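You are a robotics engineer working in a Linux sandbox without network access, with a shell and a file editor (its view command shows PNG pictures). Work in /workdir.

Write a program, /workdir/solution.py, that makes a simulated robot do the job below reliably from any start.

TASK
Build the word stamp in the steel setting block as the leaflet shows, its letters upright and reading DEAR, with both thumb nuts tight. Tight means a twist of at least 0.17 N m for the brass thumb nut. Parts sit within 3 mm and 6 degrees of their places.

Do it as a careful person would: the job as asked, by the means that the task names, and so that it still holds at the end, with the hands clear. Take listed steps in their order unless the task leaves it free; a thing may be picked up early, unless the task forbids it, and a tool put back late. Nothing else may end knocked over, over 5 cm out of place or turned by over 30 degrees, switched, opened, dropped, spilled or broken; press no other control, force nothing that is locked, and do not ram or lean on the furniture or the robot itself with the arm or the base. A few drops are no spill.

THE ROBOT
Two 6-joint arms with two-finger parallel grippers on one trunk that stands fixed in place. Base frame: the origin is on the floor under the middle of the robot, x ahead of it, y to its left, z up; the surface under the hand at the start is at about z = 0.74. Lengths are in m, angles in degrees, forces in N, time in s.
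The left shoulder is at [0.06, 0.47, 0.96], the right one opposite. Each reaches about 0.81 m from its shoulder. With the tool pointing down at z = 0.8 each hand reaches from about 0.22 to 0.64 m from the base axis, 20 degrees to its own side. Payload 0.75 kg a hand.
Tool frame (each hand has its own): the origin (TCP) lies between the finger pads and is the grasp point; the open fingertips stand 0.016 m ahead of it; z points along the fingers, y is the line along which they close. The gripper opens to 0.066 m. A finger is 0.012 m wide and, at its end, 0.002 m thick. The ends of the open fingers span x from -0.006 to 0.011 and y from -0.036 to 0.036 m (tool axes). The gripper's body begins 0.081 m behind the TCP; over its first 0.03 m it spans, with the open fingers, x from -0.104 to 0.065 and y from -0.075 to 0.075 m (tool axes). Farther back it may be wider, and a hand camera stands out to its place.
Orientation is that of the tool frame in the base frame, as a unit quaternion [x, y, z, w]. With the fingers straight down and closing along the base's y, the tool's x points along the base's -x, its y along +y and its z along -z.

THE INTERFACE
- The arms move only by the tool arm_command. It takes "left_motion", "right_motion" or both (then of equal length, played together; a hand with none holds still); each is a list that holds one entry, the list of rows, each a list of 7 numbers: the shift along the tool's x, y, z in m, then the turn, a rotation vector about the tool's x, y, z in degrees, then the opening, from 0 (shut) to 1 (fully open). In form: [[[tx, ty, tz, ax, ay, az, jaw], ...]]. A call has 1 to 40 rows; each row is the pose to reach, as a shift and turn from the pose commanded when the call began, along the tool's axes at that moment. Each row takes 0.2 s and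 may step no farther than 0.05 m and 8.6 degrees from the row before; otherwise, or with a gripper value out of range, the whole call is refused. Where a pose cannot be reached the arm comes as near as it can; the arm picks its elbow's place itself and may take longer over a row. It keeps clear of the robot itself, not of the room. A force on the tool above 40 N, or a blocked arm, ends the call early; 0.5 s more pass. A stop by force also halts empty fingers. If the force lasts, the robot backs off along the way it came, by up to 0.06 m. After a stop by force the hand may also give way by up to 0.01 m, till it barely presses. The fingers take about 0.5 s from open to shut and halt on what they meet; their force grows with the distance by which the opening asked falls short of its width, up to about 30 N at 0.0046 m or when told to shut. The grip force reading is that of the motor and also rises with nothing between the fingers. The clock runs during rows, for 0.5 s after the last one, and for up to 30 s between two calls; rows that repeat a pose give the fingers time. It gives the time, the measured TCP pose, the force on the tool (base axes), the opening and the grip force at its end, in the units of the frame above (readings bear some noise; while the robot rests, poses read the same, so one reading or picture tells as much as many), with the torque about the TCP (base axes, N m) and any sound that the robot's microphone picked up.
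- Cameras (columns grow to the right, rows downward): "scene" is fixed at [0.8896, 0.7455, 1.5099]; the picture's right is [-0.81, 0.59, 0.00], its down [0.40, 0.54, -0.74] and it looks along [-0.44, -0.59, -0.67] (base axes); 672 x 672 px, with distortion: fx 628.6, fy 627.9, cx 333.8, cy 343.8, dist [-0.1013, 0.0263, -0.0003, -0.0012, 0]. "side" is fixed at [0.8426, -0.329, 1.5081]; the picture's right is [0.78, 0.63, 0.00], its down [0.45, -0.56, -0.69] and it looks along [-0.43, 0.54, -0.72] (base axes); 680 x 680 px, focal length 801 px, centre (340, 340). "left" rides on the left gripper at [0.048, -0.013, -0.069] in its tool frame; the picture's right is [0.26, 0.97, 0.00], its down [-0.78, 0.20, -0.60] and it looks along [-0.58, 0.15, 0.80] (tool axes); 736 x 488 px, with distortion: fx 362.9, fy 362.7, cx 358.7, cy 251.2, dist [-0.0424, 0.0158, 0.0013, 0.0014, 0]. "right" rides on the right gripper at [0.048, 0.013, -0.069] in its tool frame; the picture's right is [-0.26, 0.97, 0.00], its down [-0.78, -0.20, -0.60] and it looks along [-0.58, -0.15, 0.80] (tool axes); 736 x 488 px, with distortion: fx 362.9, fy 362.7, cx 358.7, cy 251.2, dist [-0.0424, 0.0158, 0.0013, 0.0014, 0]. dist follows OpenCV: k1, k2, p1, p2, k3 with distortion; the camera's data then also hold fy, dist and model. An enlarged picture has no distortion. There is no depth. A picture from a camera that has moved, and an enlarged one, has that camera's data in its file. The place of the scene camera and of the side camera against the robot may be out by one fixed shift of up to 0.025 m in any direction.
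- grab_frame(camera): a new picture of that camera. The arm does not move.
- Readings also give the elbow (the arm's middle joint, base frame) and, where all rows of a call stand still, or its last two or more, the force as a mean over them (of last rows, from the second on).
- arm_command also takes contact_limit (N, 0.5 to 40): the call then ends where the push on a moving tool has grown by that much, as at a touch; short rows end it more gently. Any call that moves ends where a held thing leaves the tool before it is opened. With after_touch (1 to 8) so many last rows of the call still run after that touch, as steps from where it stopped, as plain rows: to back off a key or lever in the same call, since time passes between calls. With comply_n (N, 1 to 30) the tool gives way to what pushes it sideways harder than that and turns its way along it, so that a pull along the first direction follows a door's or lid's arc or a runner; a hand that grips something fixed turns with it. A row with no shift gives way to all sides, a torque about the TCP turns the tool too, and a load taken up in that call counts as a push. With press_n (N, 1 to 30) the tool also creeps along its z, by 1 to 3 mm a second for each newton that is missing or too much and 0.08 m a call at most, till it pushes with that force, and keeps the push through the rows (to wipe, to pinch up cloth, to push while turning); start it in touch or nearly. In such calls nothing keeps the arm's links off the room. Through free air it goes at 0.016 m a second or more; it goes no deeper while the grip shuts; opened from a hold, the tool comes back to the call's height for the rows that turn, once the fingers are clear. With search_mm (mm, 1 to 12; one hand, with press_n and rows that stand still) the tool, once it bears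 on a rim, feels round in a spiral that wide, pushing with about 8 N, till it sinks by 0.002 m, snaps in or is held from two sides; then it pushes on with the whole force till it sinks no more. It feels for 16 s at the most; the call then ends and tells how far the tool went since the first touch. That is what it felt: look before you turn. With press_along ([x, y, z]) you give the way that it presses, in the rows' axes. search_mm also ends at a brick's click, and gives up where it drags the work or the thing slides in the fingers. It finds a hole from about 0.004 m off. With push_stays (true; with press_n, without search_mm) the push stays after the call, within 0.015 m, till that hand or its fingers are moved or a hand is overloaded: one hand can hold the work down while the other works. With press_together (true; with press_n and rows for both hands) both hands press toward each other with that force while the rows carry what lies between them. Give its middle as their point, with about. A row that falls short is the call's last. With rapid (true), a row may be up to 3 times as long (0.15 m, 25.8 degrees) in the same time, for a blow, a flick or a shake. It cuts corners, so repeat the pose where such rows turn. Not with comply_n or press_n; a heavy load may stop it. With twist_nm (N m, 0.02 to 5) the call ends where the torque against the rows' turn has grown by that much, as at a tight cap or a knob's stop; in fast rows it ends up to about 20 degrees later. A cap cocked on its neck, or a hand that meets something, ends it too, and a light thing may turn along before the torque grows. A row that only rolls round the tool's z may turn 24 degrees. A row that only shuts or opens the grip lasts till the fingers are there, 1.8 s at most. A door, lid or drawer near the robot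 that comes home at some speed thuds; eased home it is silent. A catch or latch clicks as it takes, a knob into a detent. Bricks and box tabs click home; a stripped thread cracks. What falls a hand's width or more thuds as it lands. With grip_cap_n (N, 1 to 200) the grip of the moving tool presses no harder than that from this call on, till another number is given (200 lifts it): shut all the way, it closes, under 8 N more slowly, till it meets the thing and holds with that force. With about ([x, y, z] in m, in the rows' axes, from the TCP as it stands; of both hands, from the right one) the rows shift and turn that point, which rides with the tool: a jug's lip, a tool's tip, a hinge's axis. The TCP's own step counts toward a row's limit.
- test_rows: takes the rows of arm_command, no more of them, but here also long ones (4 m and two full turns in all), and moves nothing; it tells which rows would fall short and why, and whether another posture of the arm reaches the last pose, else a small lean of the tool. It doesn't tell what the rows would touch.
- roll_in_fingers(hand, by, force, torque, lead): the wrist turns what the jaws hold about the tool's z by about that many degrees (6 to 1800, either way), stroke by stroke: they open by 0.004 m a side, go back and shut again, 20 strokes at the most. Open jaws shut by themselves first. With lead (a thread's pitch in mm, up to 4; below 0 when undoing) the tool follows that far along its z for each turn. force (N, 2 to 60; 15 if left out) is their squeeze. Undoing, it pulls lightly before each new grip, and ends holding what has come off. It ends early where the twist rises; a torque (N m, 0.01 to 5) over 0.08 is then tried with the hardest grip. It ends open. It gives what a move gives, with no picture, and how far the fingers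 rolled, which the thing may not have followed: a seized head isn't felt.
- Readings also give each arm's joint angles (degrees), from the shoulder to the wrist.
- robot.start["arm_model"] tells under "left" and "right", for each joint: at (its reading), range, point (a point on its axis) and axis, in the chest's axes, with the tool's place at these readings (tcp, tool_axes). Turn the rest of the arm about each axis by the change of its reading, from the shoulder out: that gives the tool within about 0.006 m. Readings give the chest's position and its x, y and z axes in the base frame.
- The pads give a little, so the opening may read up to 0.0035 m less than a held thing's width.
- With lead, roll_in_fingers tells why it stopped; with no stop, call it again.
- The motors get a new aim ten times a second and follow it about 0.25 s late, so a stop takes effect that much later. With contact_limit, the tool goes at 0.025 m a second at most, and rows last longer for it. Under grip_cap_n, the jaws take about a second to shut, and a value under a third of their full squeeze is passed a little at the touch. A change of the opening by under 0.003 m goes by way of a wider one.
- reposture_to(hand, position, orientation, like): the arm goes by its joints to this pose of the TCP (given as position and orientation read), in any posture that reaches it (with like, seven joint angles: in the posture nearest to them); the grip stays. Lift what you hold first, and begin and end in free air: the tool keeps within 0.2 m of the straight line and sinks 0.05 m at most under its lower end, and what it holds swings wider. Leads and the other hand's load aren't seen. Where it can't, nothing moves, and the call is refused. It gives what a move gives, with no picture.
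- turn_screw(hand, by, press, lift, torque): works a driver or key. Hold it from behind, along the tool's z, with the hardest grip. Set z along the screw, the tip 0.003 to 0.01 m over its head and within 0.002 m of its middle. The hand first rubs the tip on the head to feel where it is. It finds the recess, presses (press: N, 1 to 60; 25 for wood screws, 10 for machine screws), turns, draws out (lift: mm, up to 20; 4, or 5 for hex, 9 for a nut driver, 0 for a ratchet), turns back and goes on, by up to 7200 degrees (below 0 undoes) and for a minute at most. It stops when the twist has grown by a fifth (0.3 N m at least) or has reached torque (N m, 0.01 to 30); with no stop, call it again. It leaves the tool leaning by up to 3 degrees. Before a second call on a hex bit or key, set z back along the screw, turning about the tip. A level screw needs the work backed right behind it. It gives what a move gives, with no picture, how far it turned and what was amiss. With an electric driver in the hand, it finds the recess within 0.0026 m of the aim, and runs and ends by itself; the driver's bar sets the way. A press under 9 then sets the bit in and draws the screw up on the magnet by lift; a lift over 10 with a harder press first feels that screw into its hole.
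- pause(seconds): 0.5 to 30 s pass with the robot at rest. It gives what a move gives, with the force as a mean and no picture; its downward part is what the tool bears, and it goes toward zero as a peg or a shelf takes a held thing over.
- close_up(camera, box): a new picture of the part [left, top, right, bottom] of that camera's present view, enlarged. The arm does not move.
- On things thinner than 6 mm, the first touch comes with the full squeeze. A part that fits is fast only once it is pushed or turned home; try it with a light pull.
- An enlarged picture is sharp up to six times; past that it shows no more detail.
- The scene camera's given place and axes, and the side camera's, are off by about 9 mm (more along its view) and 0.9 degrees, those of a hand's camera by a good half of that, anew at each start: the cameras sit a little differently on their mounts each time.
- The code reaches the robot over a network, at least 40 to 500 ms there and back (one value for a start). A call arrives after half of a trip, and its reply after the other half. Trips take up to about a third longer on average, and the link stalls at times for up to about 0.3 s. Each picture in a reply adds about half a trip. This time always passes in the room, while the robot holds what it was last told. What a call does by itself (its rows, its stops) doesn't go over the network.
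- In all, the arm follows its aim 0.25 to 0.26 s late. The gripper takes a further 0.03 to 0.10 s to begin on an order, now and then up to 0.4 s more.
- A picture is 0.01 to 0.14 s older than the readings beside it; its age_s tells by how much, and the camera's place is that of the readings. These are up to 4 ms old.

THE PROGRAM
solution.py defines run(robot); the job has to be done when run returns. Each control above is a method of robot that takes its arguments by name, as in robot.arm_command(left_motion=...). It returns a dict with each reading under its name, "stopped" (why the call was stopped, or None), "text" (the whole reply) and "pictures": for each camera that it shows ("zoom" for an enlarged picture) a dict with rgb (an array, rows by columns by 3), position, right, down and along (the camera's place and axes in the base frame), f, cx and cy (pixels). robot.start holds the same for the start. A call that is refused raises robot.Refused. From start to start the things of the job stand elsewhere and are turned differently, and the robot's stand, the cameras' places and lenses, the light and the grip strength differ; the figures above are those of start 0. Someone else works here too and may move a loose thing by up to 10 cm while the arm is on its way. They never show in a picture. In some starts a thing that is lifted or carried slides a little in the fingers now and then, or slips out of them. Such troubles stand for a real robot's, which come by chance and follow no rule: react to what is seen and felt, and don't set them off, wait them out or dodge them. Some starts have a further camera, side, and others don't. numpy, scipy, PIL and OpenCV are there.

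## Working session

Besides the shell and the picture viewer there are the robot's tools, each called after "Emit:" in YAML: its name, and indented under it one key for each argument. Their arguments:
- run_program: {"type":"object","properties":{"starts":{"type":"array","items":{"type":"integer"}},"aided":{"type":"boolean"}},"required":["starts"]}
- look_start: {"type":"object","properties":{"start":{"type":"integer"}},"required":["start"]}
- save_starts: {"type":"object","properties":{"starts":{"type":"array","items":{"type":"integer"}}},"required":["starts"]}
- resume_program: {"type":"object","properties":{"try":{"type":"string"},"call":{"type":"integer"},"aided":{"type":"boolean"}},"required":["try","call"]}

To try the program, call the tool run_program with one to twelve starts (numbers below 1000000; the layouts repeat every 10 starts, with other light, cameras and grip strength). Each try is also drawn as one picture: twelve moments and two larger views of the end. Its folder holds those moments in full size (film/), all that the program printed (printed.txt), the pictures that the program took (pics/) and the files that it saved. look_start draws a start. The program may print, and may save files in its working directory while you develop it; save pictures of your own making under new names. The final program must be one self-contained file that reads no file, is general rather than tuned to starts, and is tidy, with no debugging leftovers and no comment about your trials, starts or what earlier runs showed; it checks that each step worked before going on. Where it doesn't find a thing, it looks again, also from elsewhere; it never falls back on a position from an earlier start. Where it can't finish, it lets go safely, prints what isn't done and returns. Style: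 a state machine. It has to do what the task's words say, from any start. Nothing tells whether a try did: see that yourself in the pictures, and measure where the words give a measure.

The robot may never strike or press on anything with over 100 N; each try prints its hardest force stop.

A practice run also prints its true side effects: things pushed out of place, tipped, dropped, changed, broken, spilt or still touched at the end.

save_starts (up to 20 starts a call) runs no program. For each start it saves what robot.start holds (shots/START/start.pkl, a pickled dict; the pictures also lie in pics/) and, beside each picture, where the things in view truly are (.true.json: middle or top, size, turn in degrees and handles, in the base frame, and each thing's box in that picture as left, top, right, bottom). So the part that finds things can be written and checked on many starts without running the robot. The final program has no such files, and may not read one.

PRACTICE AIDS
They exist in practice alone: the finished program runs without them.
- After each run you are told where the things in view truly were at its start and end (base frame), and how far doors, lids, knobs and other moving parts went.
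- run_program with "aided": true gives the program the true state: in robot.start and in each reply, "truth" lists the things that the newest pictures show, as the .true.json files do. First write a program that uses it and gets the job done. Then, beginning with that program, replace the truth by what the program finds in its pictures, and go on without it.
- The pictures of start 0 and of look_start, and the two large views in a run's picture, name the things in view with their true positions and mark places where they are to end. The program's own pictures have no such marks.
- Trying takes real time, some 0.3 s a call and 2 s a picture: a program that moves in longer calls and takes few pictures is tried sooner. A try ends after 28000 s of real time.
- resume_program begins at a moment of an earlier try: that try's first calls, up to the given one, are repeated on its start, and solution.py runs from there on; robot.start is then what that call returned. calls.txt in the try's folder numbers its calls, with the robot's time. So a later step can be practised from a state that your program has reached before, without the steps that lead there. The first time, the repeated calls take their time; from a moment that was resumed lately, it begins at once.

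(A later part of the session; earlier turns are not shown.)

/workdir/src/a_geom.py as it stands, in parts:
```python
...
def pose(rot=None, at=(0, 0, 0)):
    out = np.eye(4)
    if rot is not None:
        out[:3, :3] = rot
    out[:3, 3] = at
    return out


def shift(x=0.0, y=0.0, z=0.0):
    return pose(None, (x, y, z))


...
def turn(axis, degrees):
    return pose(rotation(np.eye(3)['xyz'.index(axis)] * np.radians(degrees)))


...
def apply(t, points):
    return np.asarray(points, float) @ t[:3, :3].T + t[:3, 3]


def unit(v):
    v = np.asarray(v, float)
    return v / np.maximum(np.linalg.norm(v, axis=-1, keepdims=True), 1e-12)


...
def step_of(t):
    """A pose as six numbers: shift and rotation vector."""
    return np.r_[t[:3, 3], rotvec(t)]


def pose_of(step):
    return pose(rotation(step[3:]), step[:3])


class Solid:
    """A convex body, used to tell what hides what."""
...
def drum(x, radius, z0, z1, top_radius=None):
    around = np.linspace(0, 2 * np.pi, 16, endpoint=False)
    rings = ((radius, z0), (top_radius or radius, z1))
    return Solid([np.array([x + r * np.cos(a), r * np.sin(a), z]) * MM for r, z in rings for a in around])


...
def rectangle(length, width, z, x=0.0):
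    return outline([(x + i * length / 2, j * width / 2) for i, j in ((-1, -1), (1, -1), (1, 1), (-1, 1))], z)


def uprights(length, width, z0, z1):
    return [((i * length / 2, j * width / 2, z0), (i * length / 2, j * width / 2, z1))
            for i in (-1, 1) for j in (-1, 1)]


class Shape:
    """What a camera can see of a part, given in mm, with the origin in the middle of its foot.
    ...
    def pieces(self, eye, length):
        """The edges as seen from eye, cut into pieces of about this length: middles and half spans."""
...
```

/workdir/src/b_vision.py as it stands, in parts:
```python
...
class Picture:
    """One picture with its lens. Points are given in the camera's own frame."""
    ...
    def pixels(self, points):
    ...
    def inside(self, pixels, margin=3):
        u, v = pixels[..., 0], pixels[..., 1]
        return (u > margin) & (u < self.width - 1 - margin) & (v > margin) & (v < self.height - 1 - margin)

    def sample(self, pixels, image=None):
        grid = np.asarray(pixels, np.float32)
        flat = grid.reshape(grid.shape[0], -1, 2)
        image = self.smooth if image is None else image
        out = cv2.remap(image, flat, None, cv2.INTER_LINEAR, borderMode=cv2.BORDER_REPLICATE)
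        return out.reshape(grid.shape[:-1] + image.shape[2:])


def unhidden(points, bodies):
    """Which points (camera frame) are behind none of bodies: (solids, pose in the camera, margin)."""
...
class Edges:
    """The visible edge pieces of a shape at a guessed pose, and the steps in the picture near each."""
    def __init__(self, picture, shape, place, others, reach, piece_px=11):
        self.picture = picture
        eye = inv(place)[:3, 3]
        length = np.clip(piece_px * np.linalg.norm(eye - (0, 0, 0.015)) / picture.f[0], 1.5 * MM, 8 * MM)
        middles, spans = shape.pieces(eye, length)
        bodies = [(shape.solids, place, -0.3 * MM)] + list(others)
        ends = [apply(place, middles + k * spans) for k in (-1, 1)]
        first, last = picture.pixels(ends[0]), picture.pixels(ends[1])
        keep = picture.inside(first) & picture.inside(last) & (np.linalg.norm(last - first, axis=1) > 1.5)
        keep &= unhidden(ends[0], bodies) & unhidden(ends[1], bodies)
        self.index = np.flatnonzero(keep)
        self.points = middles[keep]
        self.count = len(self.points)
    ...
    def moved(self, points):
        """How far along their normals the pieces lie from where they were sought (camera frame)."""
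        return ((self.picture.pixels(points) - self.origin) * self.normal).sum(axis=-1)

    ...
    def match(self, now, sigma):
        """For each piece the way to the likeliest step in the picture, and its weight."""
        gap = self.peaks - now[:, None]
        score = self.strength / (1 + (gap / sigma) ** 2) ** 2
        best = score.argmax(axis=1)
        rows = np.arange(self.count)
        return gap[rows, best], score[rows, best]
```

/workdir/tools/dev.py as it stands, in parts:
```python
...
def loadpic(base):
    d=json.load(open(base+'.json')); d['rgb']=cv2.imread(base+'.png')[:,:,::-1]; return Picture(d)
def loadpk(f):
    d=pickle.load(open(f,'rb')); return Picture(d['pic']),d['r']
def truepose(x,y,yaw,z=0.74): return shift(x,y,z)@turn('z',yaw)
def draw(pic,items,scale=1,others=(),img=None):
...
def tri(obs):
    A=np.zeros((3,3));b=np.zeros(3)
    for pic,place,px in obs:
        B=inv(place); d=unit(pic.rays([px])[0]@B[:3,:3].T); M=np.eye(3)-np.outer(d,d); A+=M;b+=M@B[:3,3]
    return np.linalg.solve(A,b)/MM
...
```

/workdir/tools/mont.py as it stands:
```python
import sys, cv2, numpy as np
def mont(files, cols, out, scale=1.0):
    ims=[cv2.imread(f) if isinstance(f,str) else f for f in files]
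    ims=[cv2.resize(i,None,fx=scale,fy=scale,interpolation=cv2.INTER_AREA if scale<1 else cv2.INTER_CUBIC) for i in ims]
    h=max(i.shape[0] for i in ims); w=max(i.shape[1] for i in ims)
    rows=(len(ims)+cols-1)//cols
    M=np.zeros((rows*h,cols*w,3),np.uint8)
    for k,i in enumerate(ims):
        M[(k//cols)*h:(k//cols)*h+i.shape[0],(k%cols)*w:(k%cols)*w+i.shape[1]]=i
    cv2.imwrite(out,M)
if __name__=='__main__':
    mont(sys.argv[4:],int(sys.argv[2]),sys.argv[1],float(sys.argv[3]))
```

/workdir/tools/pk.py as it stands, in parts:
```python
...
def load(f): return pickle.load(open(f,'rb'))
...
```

View /workdir/view/a.png

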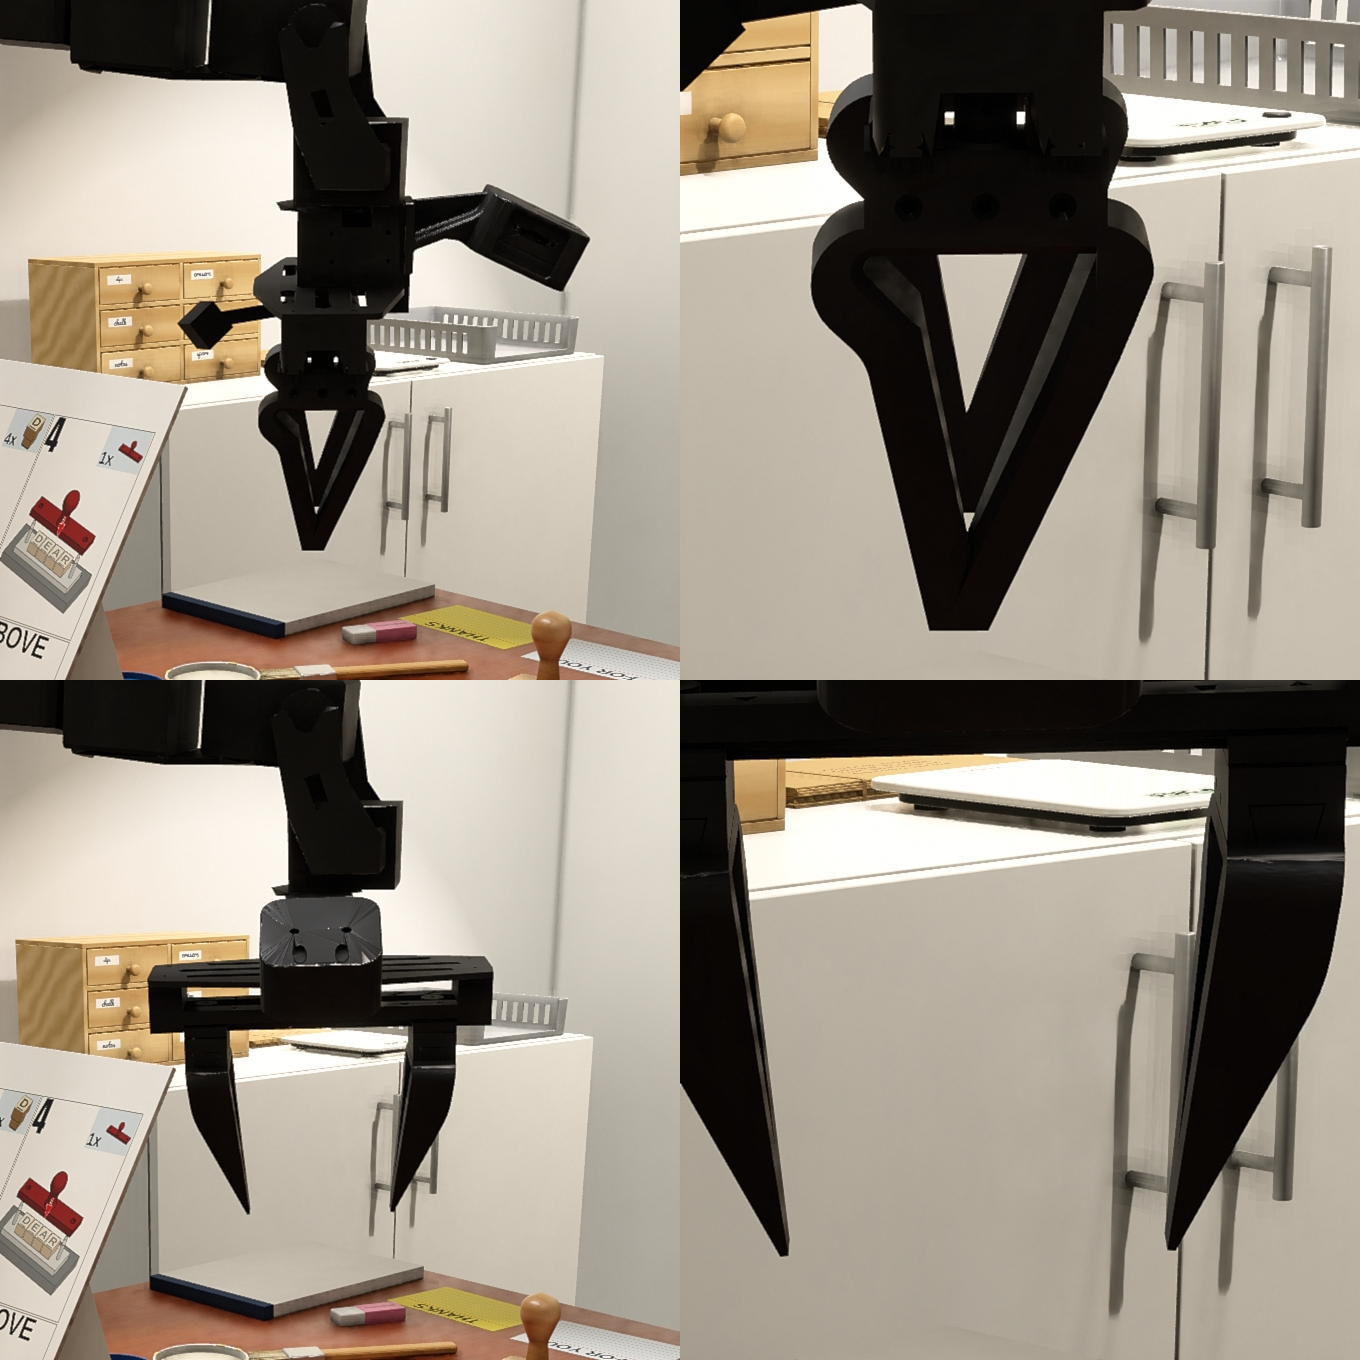

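```bash
cd /workdir; python3 - <<'E'
exec(open('/workdir/tools/dev.py').read())
R='runs/006_start6/'
ims=[]
for n in ('jaw100','jaw045','jawz100','jawz045'):
    p,r=loadpk(R+n+'.pkl'); print(n,r['left_gripper_width'],p.f,p.centre)
    ims.append((255*(p.rgb[:,:,::-1]/255)**0.55).astype(np.uint8))
mont(ims,2,'view/b.png')
E
```

```text
jaw100 0.0661 [362.9 362.7] [358.2 250.7]
jaw045 0.03 [362.9 362.7] [358.2 250.7]
jawz100 0.0661 [769.2 769.2] [365.5 304.3]
jawz045 0.03 [769.2 769.2] [365.5 304.3]
```

View /workdir/view/b.png

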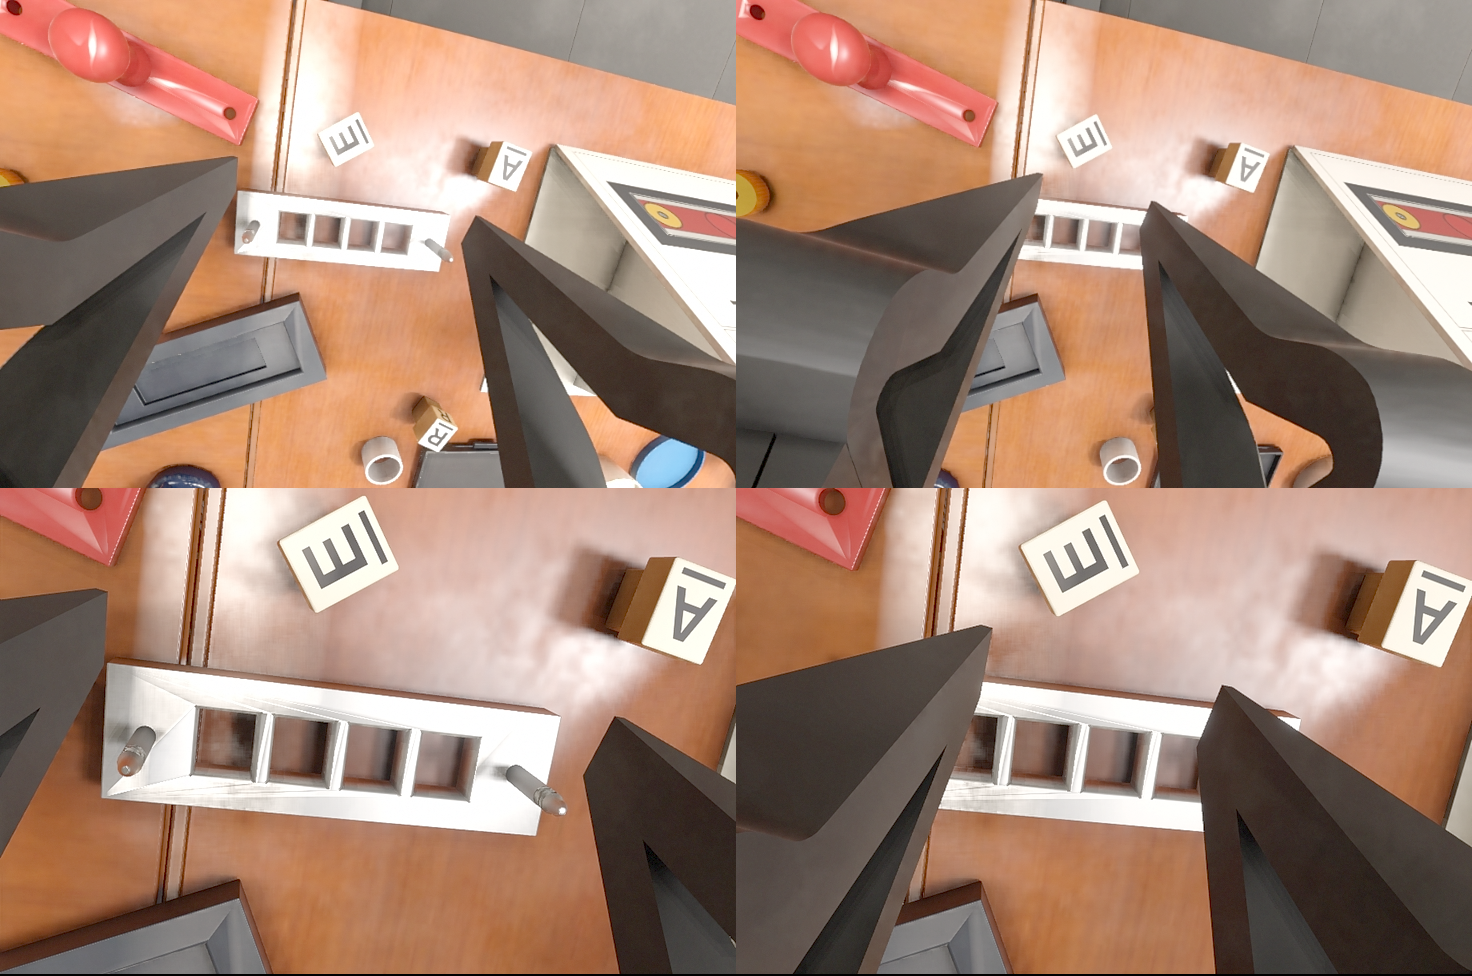

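```bash
cd /workdir; sed -i 's/^        middles, spans = shape.pieces(eye, length)/        self.length = length\n        middles, spans = shape.pieces(eye, length)/' src/b_vision.py
cat >> tools/dev.py <<'E'
def bundle(build,x0,sig,rounds=((12,5),(8,3),(5,1.5),(4,1),(4,0.7)),xprior=None,verbose=True):
    """build(x)->list of (pic,shape,place,others); generic robust fit with numeric derivatives"""
    x=np.array(x0,float); sig=np.array(sig,float); xp=x.copy() if xprior is None else np.array(xprior,float)
    for reach,sigma in rounds:
        items=build(x); E=[Edges(p,s,T,o,reach) for p,s,T,o in items]
        def now(x):
            out=[]
            for e,(p,s,T,o) in zip(E,build(x)):
                if not e.count: out.append(np.zeros(0)); continue
                m=s.pieces(inv(T)[:3,3],e.length)[0]
                out.append(e.moved(apply(T,m[np.minimum(e.index,len(m)-1)])))
            return np.concatenate(out)
        n0=now(x); J=np.stack([(now(x+np.eye(len(x))[k]*1e-4)-n0)/1e-4 for k in range(len(x))],1)
        J[np.abs(J).max(1)>500]=0
        d=np.zeros(len(x))
        for it in range(6):
            cur=n0+J@d; g=[];w=[];k=0
            for e in E:
                if e.count:
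                    a,b=e.match(cur[k:k+e.count],sigma); g.append(a);w.append(b);k+=e.count
            g=np.concatenate(g);w=np.concatenate(w)
            H=J.T@(J*w[:,None])/0.25+np.diag(1/sig**2)
            d+=np.linalg.solve(H,J.T@(w*g)/0.25+(xp-x-d)/sig**2)
        x+=d
    if verbose: print('n',len(g),'inl',(np.abs(g)<1).mean().round(2),'rms',np.sqrt((w*g*g).sum()/w.sum()).round(2))
    return x,np.sqrt(np.diag(np.linalg.inv(H)))
def P6(v): return pose_of(np.r_[np.array(v[:3])*MM,np.radians(v[3:6])])
def toolof(r,side): return pose(Rotation.from_quat(r[side+'_orientation']).as_matrix(),r[side+'_position'])
E
python3 - <<'E'
exec(open('/workdir/tools/dev.py').read())
R='runs/006_start6/'
# nominal mount
for side in ('left','right'):
    Ms=[]
    for s in range(20):
        d=pickle.load(open(f'shots/{s}/start.pkl','rb')); Ms.append(step_of(inv(toolof(d,side))@Picture(d['pictures'][side]).given))
    print(side,np.mean(Ms,0).round(5).tolist(),np.std(Ms,0)*1e3)
a,ra=loadpk(R+'jawz100.pkl'); b,rb=loadpk(R+'jawz045.pkl'); af,_=loadpk(R+'jaw100.pkl'); bf,_=loadpk(R+'jaw045.pkl')
X=inv(a.given)@toolof(ra,'left')
def T(sg,pa,pb,A=a,B=b,o=488): return tri([(A,X@shift(y=sg*.03305),np.array(pa)-(0,o)),(B,X@shift(y=sg*.015),np.array(pb)-(736,o))])
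print('L near in',T(-1,(106,591),(991,627)),'out',T(-1,(97,589),(981,625)),'crotch',T(-1,(40,708),(946,745)))
print('R near in',T(1,(619,717),(1224,686)),'out',T(1,(626,720),(1233,689)),'far',T(1,(584,777),(1198,746)),'crotch',T(1,(643,841),(1237,810)))
print('L knee',T(-1,(68,240),(955,274),af,bf,0))
print('R knee',T(1,(618,418),(1245,400),af,bf,0))
E
```

```text
left [0.04748, -0.01275, -0.06925, -0.54357, -0.41798, 1.26431] [1.704 1.267 1.557 1.542 1.137 1.062]
right [0.04768, 0.01267, -0.06932, -0.44728, -0.58234, 1.75978] [0.17  0.147 0.12  1.601 1.316 1.145]
L near in [ 6.072  1.056 18.832] out [ 5.611 -0.222 19.712] crotch [-0.449 -0.685  1.205]
R near in [ 6.826  1.003 16.735] out [ 6.26   2.545 17.606] far [-3.648  1.24  18.028] crotch [-0.499  3.178  0.922]
L knee [ 15.879  -5.32  -34.881]
R knee [  8.839   6.175 -41.771]
```

```bash
cd /workdir; cat > exp/fing.py <<'E'
exec(open('/workdir/tools/dev.py').read())
import itertools
for s in range(20):
    d=pickle.load(open(f'shots/{s}/start.pkl','rb')); m=step_of(inv(toolof(d,'left'))@Picture(d['pictures']['left']).given)
    if abs(m[0]-.0477)>.001: print('odd',s,m,d['left_position'],d['pictures']['left']['position'])
def fingers(g,w):
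    x1,x2,zt,t,sxp,sxm,sin_,sout,y0=g
    L=[];S=[]
    for sg in (-1,1):
        P=lambda x,y,z:(x,sg*(w/2+y0+y),z)
        h=40
        a,b,c,e=P(x1,0,zt),P(x1,t,zt),P(x2,0,zt),P(x2,t,zt)
        A,B,C,E=P(x1+sxp*h/10,sin_*h/10,zt-h),P(x1+sxp*h/10,t+sout*h/10,zt-h),P(x2-sxm*h/10,sin_*h/10,zt-h),P(x2-sxm*h/10,t+sout*h/10,zt-h)
        L+=[(a,b),(a,c),(b,B),(c,C)]
    return Shape(L)
R='runs/006_start6/'
groups=[[(R+f'jaw{k}{j}.pkl','left') for j in('100','080','060','045','030') for k in ('','z')],[(R+f'rjaw{j}.pkl','right') for j in('100','060','030')],[(f'runs/004_start11/{n}.pkl','left') for n in('jaw60','jaw35','blk00','blk05')]]
G=[]
for g in groups:
    o=[]
    for f,side in g:
        p,r=loadpk(f); o.append((p,inv(p.given)@toolof(r,side),r[side+'_gripper_width']*1e3))
    G.append(o)
def build(x):
    return [(p,fingers(x[:9],w),X@P6(x[9+6*i:15+6*i]),[]) for i,o in enumerate(G) for p,X,w in o]
def init(p,X,w,g):
    sh=fingers(g,w); m,sp=sh.pieces(np.zeros(3),4*MM)
    gray=cv2.GaussianBlur(np.sqrt(p.rgb.max(2)),(0,0),2); gx=cv2.Sobel(gray,-1,1,0);gy=cv2.Sobel(gray,-1,0,1)
    best=[]
    D=np.array(list(itertools.product(np.arange(-10,10.1,1),repeat=3)))*MM
    u=p.pixels(apply(X,m[None]+D[:,None])); t=unit(p.pixels(apply(X,m+sp))-p.pixels(apply(X,m-sp)))
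    s=np.abs(p.sample(u,gx)*t[:,1]-p.sample(u,gy)*t[:,0])*p.inside(u)
    return D[np.minimum(s,5).sum(1).argmax()]/MM
g0=[6,-4,16,1.5,2.5,4.4,1.3,5.5,0]
if __name__=='__main__':
  x=np.r_[g0,np.concatenate([np.r_[init(*o[0],g0),0,0,0] for o in G])]; print(x)
  x,sd=bundle(build,x,[.01,3,.01,1,2,2,2,2,2]+[4,4,4,.4,.4,.4]*len(G),rounds=((25,12),(20,8),(12,5),(8,3),(5,1.5),(4,1),(4,0.7)),xprior=np.r_[g0,np.zeros(6*len(G))])
  print(x[:9],sd[:9]);print(x[9:].reshape(-1,6),sd[9:15])
  it=build(x); mont([draw(it[k][0],[it[k][1:3]]) for k in (0,7,11,15)],2,'view/a.png',0.8)
E
python3 exp/fing.py
```

```text
odd 0 [ 0.047 -0.013 -0.07  -0.542 -0.419  1.265] [0.4078, 0.3309, 1.0447] [0.362 0.318 1.115]
odd 3 [ 0.049 -0.014 -0.07  -0.544 -0.418  1.264] [0.3665, 0.1989, 1.031] [0.318 0.185 1.101]
odd 4 [ 0.046 -0.013 -0.07  -0.542 -0.419  1.265] [0.3266, 0.1339, 1.0423] [0.281 0.12  1.112]
odd 13 [ 0.049 -0.013 -0.07  -0.543 -0.418  1.266] [0.3239, 0.1399, 1.0317] [0.276 0.126 1.102]
odd 15 [ 0.041 -0.01  -0.063 -0.544 -0.416  1.265] [0.3584, 0.2141, 1.0144] [0.318 0.203 1.077]
odd 16 [ 0.046 -0.012 -0.07  -0.544 -0.416  1.266] [0.3036, 0.1809, 1.0744] [0.258 0.169 1.144]
odd 18 [ 0.049 -0.013 -0.07  -0.543 -0.418  1.265] [0.2796, 0.3531, 1.0642] [0.231 0.34  1.134]
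[ 6.  -4.  16.   1.5  2.5  4.4  1.3  5.5  0.   0.   1.   1.   0.   0.   0.   2.  -3.  -2.   0.   0.   0.   3.   3.   3.   0.   0.   0. ]
n 1292 inl 0.76 rms 0.33
[ 6.    -3.88  16.     1.703  2.115  3.401  0.93   4.112 -0.15 ] [0.01  0.047 0.01  0.061 0.043 0.06  0.015 0.043 0.025]
[[ 0.049  1.142  2.339 -0.236  0.153  0.139]
 [ 2.351 -2.336 -0.224  0.475 -0.509  0.536]
 [ 4.172  2.326  1.724 -0.208  0.324  0.521]] [0.072 0.014 0.095 0.044 0.223 0.031]
```

View /workdir/view/a.png

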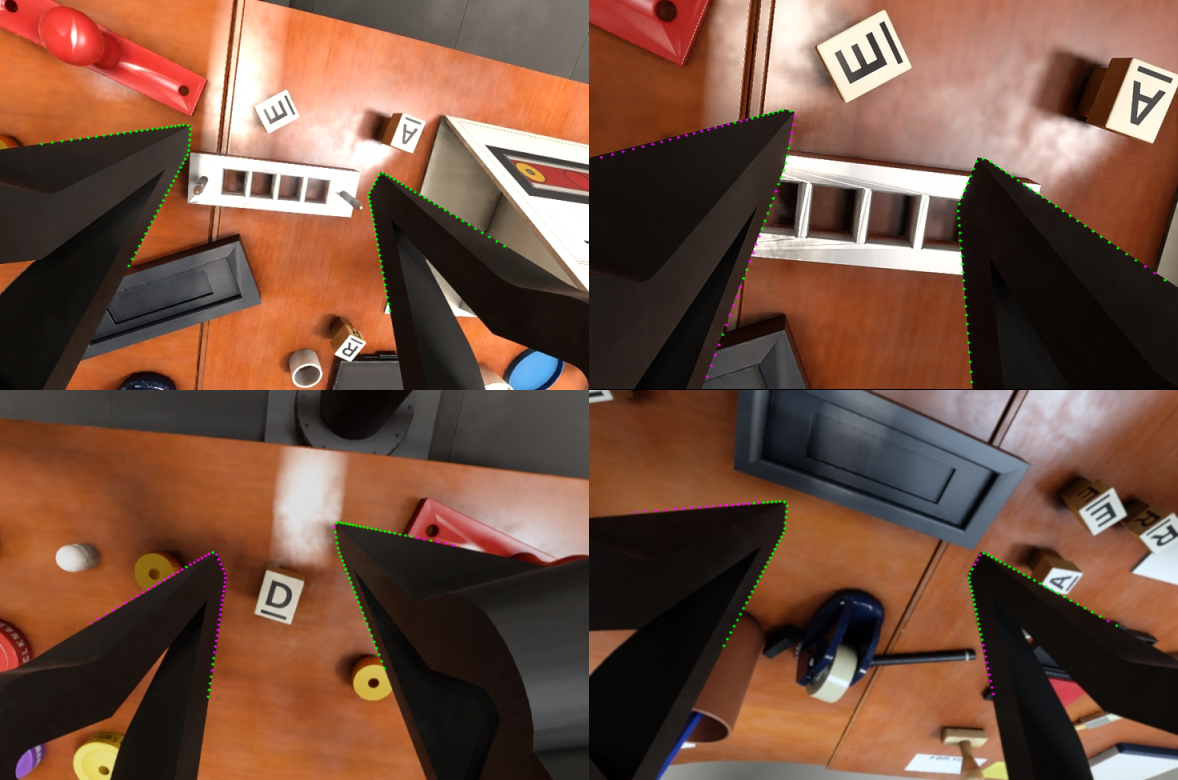

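```bash
cd /workdir; cat > exp/fing2.py <<'E'
__name__='x'
exec(open('/workdir/exp/fing.py').read().replace("    if abs(m[0]","    if 0 and abs(m[0]"))
g=[6,-3.9,16,1.7,2.115,3.4,0.93,4.11,-0.15]
MOUNT={'left':pose_of(np.array([0.0477,-0.0127,-0.0693,-0.54357,-0.41798,1.26431])),'right':pose_of(np.array([0.0477,0.0127,-0.0693,-0.44728,-0.58234,1.75978]))}
out=[]
for s in range(20):
  d=pickle.load(open(f'shots/{s}/start.pkl','rb'))
  for side in ('left','right'):
    p=Picture(d['pictures'][side]); X=inv(MOUNT[side]); w=66.0
    x,sd=bundle(lambda x:[(p,fingers(g,w),X@P6(x),[])],np.r_[init(p,X,w,g),0,0,0],[4,4,4,.4,.4,.4],rounds=((12,5),(8,3),(5,1.5),(4,1)),xprior=np.zeros(6),verbose=False)
    e=Edges(p,fingers(g,w),X@P6(x),[],3); gap,wt=e.match(np.zeros(e.count),1)
    out.append(np.r_[x,(np.abs(gap)<1).mean()])
out=np.array(out); print(np.c_[out[0::2],out[1::2]].round(1)); print(out.mean(0),out.std(0), out[0::2].mean(0), out[1::2].mean(0))
E
python3 exp/fing2.py
```

```text
[[  7.7   3.4  -5.3  -0.6   0.3   0.2   1.    0.    0.5   4.5   0.1  -0.3   0.    1. ]
 [ -1.5   3.4  -1.4  -0.3  -0.5  -0.    1.    1.6   4.7  -8.2  -0.1   0.1  -0.3   1. ]
 [  2.8  -3.4  -6.   -0.1  -0.1  -0.1   1.    2.    6.7  -2.3  -0.6   0.1  -0.2   1. ]
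 [  3.1   1.7  -0.5  -0.4   0.3  -0.1   1.    6.8  -1.5  -7.8   0.7  -0.1  -0.2   1. ]
 [ -3.8  -1.9   0.7   0.   -0.3   0.4   1.    3.2  -1.4  -0.1  -0.    0.2   0.1   1. ]
 [  3.5  -1.1  -2.3   0.6   0.8   0.2   1.    0.7   0.1   6.7  -0.7   0.1   0.4   1. ]
 [  1.9  -4.   -5.2  -0.7   0.4  -1.4   0.8   2.1  -2.4  -0.    0.   -0.5   0.4   1. ]
 [ -3.9   2.1   5.8  -0.4   0.3   0.3   1.    4.7  -2.3  -4.2  -0.1   0.1   0.2   1. ]
 [ -7.9   3.7   4.5  -0.3   0.2   0.4   1.    5.3  -1.2   2.3   0.2   0.3   0.1   1. ]
 [ -0.9   4.3   2.2   0.1  -0.3   0.2   1.    4.9   5.9 -11.7   0.2   0.7   0.4   1. ]
 [ -5.6   3.9   4.6  -0.2  -0.2   0.5   0.9  -2.1  -4.7   8.1   0.   -0.4  -0.    1. ]
 [  4.1   1.4   2.   -0.4   0.6   0.3   1.    3.9   0.1   2.1  -0.2   0.1  -0.6   1. ]
 [  2.8  -1.9   2.3   0.4   0.1   0.1   1.   -4.2   0.5   7.9   0.1   0.7  -0.1   1. ]
 [  3.9  -2.3  -4.6   0.2   0.1   0.2   1.   10.5  -8.1   8.    0.3  -0.2  -1.2   0.5]
 [ -2.6  -2.1   5.5  -0.2   0.3   0.1   1.   -1.8  -0.1   6.2  -0.1   0.    0.3   1. ]
 [ -0.7   2.7   4.8  -0.2   0.3  -0.7   0.9  -2.6   2.7   5.    0.2  -0.   -0.2   1. ]
 [ -0.4  -4.9   3.1   0.5  -0.1   0.3   1.   -1.2  -3.1   1.1  -0.3   0.4  -0.1   1. ]
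 [  8.5   0.5  -5.4   0.1   0.3   0.4   1.    8.4  -4.2  -2.9   0.1   0.9   0.1   1. ]
 [ -0.9  -3.2   4.4   0.8   0.2   0.4   1.    7.2   0.6  -1.6  -0.2   0.2   0.2   0.9]
 [ -2.    4.4  10.4   0.1   0.1   0.4   1.    0.4   3.9   0.5   0.    0.   -0.4   1. ]]
[ 1.449  0.093  0.823 -0.032  0.123  0.019  0.968] [4.136 3.333 5.073 0.343 0.319 0.413 0.075] [ 0.402  0.342  0.972 -0.05   0.132  0.101  0.97 ] [ 2.496 -0.156  0.674 -0.015  0.115 -0.063  0.966]
```

```bash
cd /workdir; cat >> tools/dev.py <<'E'
import itertools
MOUNT={'left':pose_of(np.array([0.0477,-0.0127,-0.0693,-0.54357,-0.41798,1.26431])),'right':pose_of(np.array([0.0477,0.0127,-0.0693,-0.44728,-0.58234,1.75978]))}
def devfingers(w):
    S=[]
    for sg in (-1,1):
        pts=[(6,0,16),(-4,0,16),(6,1.7,16),(-4,1.7,16),(16.5,4.6,-34),(16.5,22,-34),(-21,4.6,-34),(-21,22,-34),(-30,7,-60),(-30,26,-60)]
        S.append(Solid([np.array([x,sg*(w/2+y),z])*MM for x,y,z in pts]))
        S.append(Solid([np.array([x,sg*(w/2+y),z])*MM for x,y,z in [(16.5,4.6,-34),(16.5,22,-34),(26,6,-46),(26,26,-46),(26,7,-60),(26,26,-60),(0,7,-60),(0,26,-60)]]))
    return S
def coarse(p,shape,X,others,span=30,step=2,yaws=(-6,-3,0,3,6),scales=(-.06,-.03,0,.03,.06)):
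    px=step*MM*p.f[0]/np.linalg.norm(X[:3,3])
    g=cv2.GaussianBlur(p.rgb,(0,0),max(1,px/3)); n=25+.35*g.mean(2,keepdims=True)
    gx=cv2.Sobel(g,-1,1,0)/n/4*max(1,px/3);gy=cv2.Sobel(g,-1,0,1)/n/4*max(1,px/3)
    xx,yy,xy=[cv2.GaussianBlur(v.sum(2),(0,0),max(1,px/3)) for v in (gx*gx,gy*gy,gx*gy)]
    F=np.dstack([xx-yy,2*xy])/(xx+yy+.05)[...,None]
    eye=inv(X)[:3,3]; m,sp=shape.pieces(eye,3*MM); k=unhidden(apply(X,m),[(shape.solids,X,-.3*MM)]); m,sp=m[k],sp[k]
    D=np.array([(a,b,0) for a in np.arange(-span,span+.1,step) for b in np.arange(-span,span+.1,step)])*MM
    best=(-9,None)
    for y in yaws:
      for s in scales:
        Y=pose(X[:3,:3],X[:3,3]*(1+s))@turn('z',y)
        t=unit(p.pixels(apply(Y,m+sp))-p.pixels(apply(Y,m-sp))); c=np.c_[t[:,1]**2-t[:,0]**2,-2*t[:,0]*t[:,1]]
        u=p.pixels(apply(Y,m[None]+D[:,None])); sc=((p.sample(u,F.astype(np.float32))*c).sum(2)*p.inside(u)).mean(1)
        if sc.max()>best[0]: best=(sc.max(),Y@shift(*D[sc.argmax()]))
    return best[1]
E
cat > exp/dims.py <<'E'
exec(open('/workdir/tools/dev.py').read())
def walls(L,W,l,w,z0,z1):
    return [box(-L/2,L/2,w/2,W/2,z0,z1),box(-L/2,L/2,-W/2,-w/2,z0,z1),box(l/2,L/2,-W/2,W/2,z0,z1),box(-L/2,-l/2,-W/2,W/2,z0,z1)]
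BS=walls(160,62,131,39,2,16)+[box(-80,80,-31,31,2,9)]
def block(d):
    zb,pl,pw,zf,il,iw=d
    return Shape(rectangle(160,62,16)+rectangle(160,62,zb)+uprights(160,62,zb,16)+rectangle(pl,pw,16)+rectangle(il,iw,zf),solids=BS)
FS=[box(-65,65,-19,19,0,13),drum(54,3,0,44),drum(-54,3,0,44)]
def frame(d):
    h,pitch,wl,ww,sx,sr,zt,rt=d
    L=rectangle(130,38,h)+rectangle(130,38,0)+uprights(130,38,0,h)
    for k in (-1.5,-.5,.5,1.5): L+=rectangle(wl,ww,h,k*pitch)
    return Shape(L,rods=[(s*sx,sr,h+2,36) for s in(-1,1)],solids=[box(-65,65,-19,19,0,h-.2)]+FS[1:])
def handle(d):
    h,hx,hr,bz,br=d
    return Shape(rectangle(130,28,h)+rectangle(130,28,0)+uprights(130,28,0,h),rings=[(s*hx,h,hr) for s in(-1,1)],solids=[box(-65,65,-14,14,0,h-.2),drum(0,10,0,35),drum(0,14,33,57)])
def nut(d):
    r,hr,ro,zb=d
    return Shape(rings=[(0,14,r),(0,14,hr)],rods=[(0,ro,5,13)],solids=[drum(0,12,2,14)])
D={'11':(4.172,2.326,1.724,-0.208,0.324,0.521),'6L':(0.049,1.142,2.339,-0.236,0.153,0.139),'6R':(2.351,-2.336,-0.224,0.475,-0.509,0.536)}
def hand(f,key,T):
    p,r=loadpk(f); side='right' if key=='6R' else 'left'
    X=inv(MOUNT[side])@P6(D[key]); return p,X@inv(toolof(r,side))@T,[(devfingers(r[side+'_gripper_width']*1e3),X,1*MM)]
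def fixed(f,T):
    p=loadpic('runs/002_start16/pics/'+f); return p,inv(p.given)@T,[]
def go(builder,d0,sd0,obs,out):
    X=[coarse(p,builder(d0),x,o,scales=(-.06,-.03,0,.03,.06) if o else (0,.02),span=40 if not o else 24) for p,x,o in obs]; n=len(d0)
    build=lambda x:[(p,sh,X[i]@P6(x[n+6*i:n+6*i+6]),o) for sh in [builder(x[:n])] for i,(p,_,o) in enumerate(obs)]
    x0=np.r_[d0,np.zeros(6*len(obs))]
    x,sd=bundle(build,x0,[1e-3]*n+[8,8,8,3,3,3]*len(obs),rounds=((20,8),(12,5),(8,3)))
    x,sd=bundle(build,x,list(sd0)+[8,8,8,3,3,3]*len(obs),rounds=((10,4),(8,3),(5,1.5),(4,1),(4,1)),xprior=x0)
    print(builder.__name__,x[:n],sd[:n])
    it=build(x); mont([draw(p,[(s,T)],others=o) for p,s,T,o in it[:4]],2,out,.85)
    return it
A='runs/004_start11/';B='runs/006_start6/'
if __name__=='__main__':
  b1,b6=truepose(.456,.107,-94),truepose(.474,.081,-65)
  go(block,[2,132,41,10,86,22],[2]*6,[hand(A+'zblk.pkl','11',b1),hand(B+'blk1.pkl','6L',b6),fixed('006_zoom',b6),hand(A+'blk01.pkl','11',b1),hand(A+'blk04.pkl','11',b1),hand(A+'blk15.pkl','11',b1)],'view/a.png')
  f6=truepose(.366,.163,-89)
  go(frame,[13,21,19,19.5,54,3,50,1.5],[2]*8,[hand(B+'fr1.pkl','6L',f6),hand(B+'fr2.pkl','6L',f6),fixed('005_zoom',f6),fixed('008_zoom',f6)],'view/b.png')
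  h1,h6=truepose(.308,.11,-100),truepose(.292,.038,-107)
  go(handle,[10,54,3.5,44,13],[2]*5,[hand(A+'zhan.pkl','11',h1),hand(B+'han1.pkl','6L',h6),fixed('007_zoom',h6)],'view/c.png')
E
python3 exp/dims.py; python3 tools/mont.py view/d.png 1 1 view/a.png view/b.png
```

```text
n 1602 inl 0.78 rms 0.71
n 1599 inl 0.86 rms 0.36
block [  2.744 131.914  40.747   9.395  85.967  22.59 ] [0.079 0.064 0.03  0.033 0.07  0.036]
n 1096 inl 0.77 rms 0.72
n 1068 inl 0.86 rms 0.29
frame [13.641 21.519 18.128 19.935 54.221  2.954 50.     1.5  ] [0.056 0.018 0.037 0.038 0.041 0.02  2.    2.   ]
n 445 inl 0.78 rms 0.69
n 451 inl 0.79 rms 0.34
handle [ 9.553 53.623  3.282 44.    13.   ] [0.088 0.064 0.037 2.    2.   ]
```

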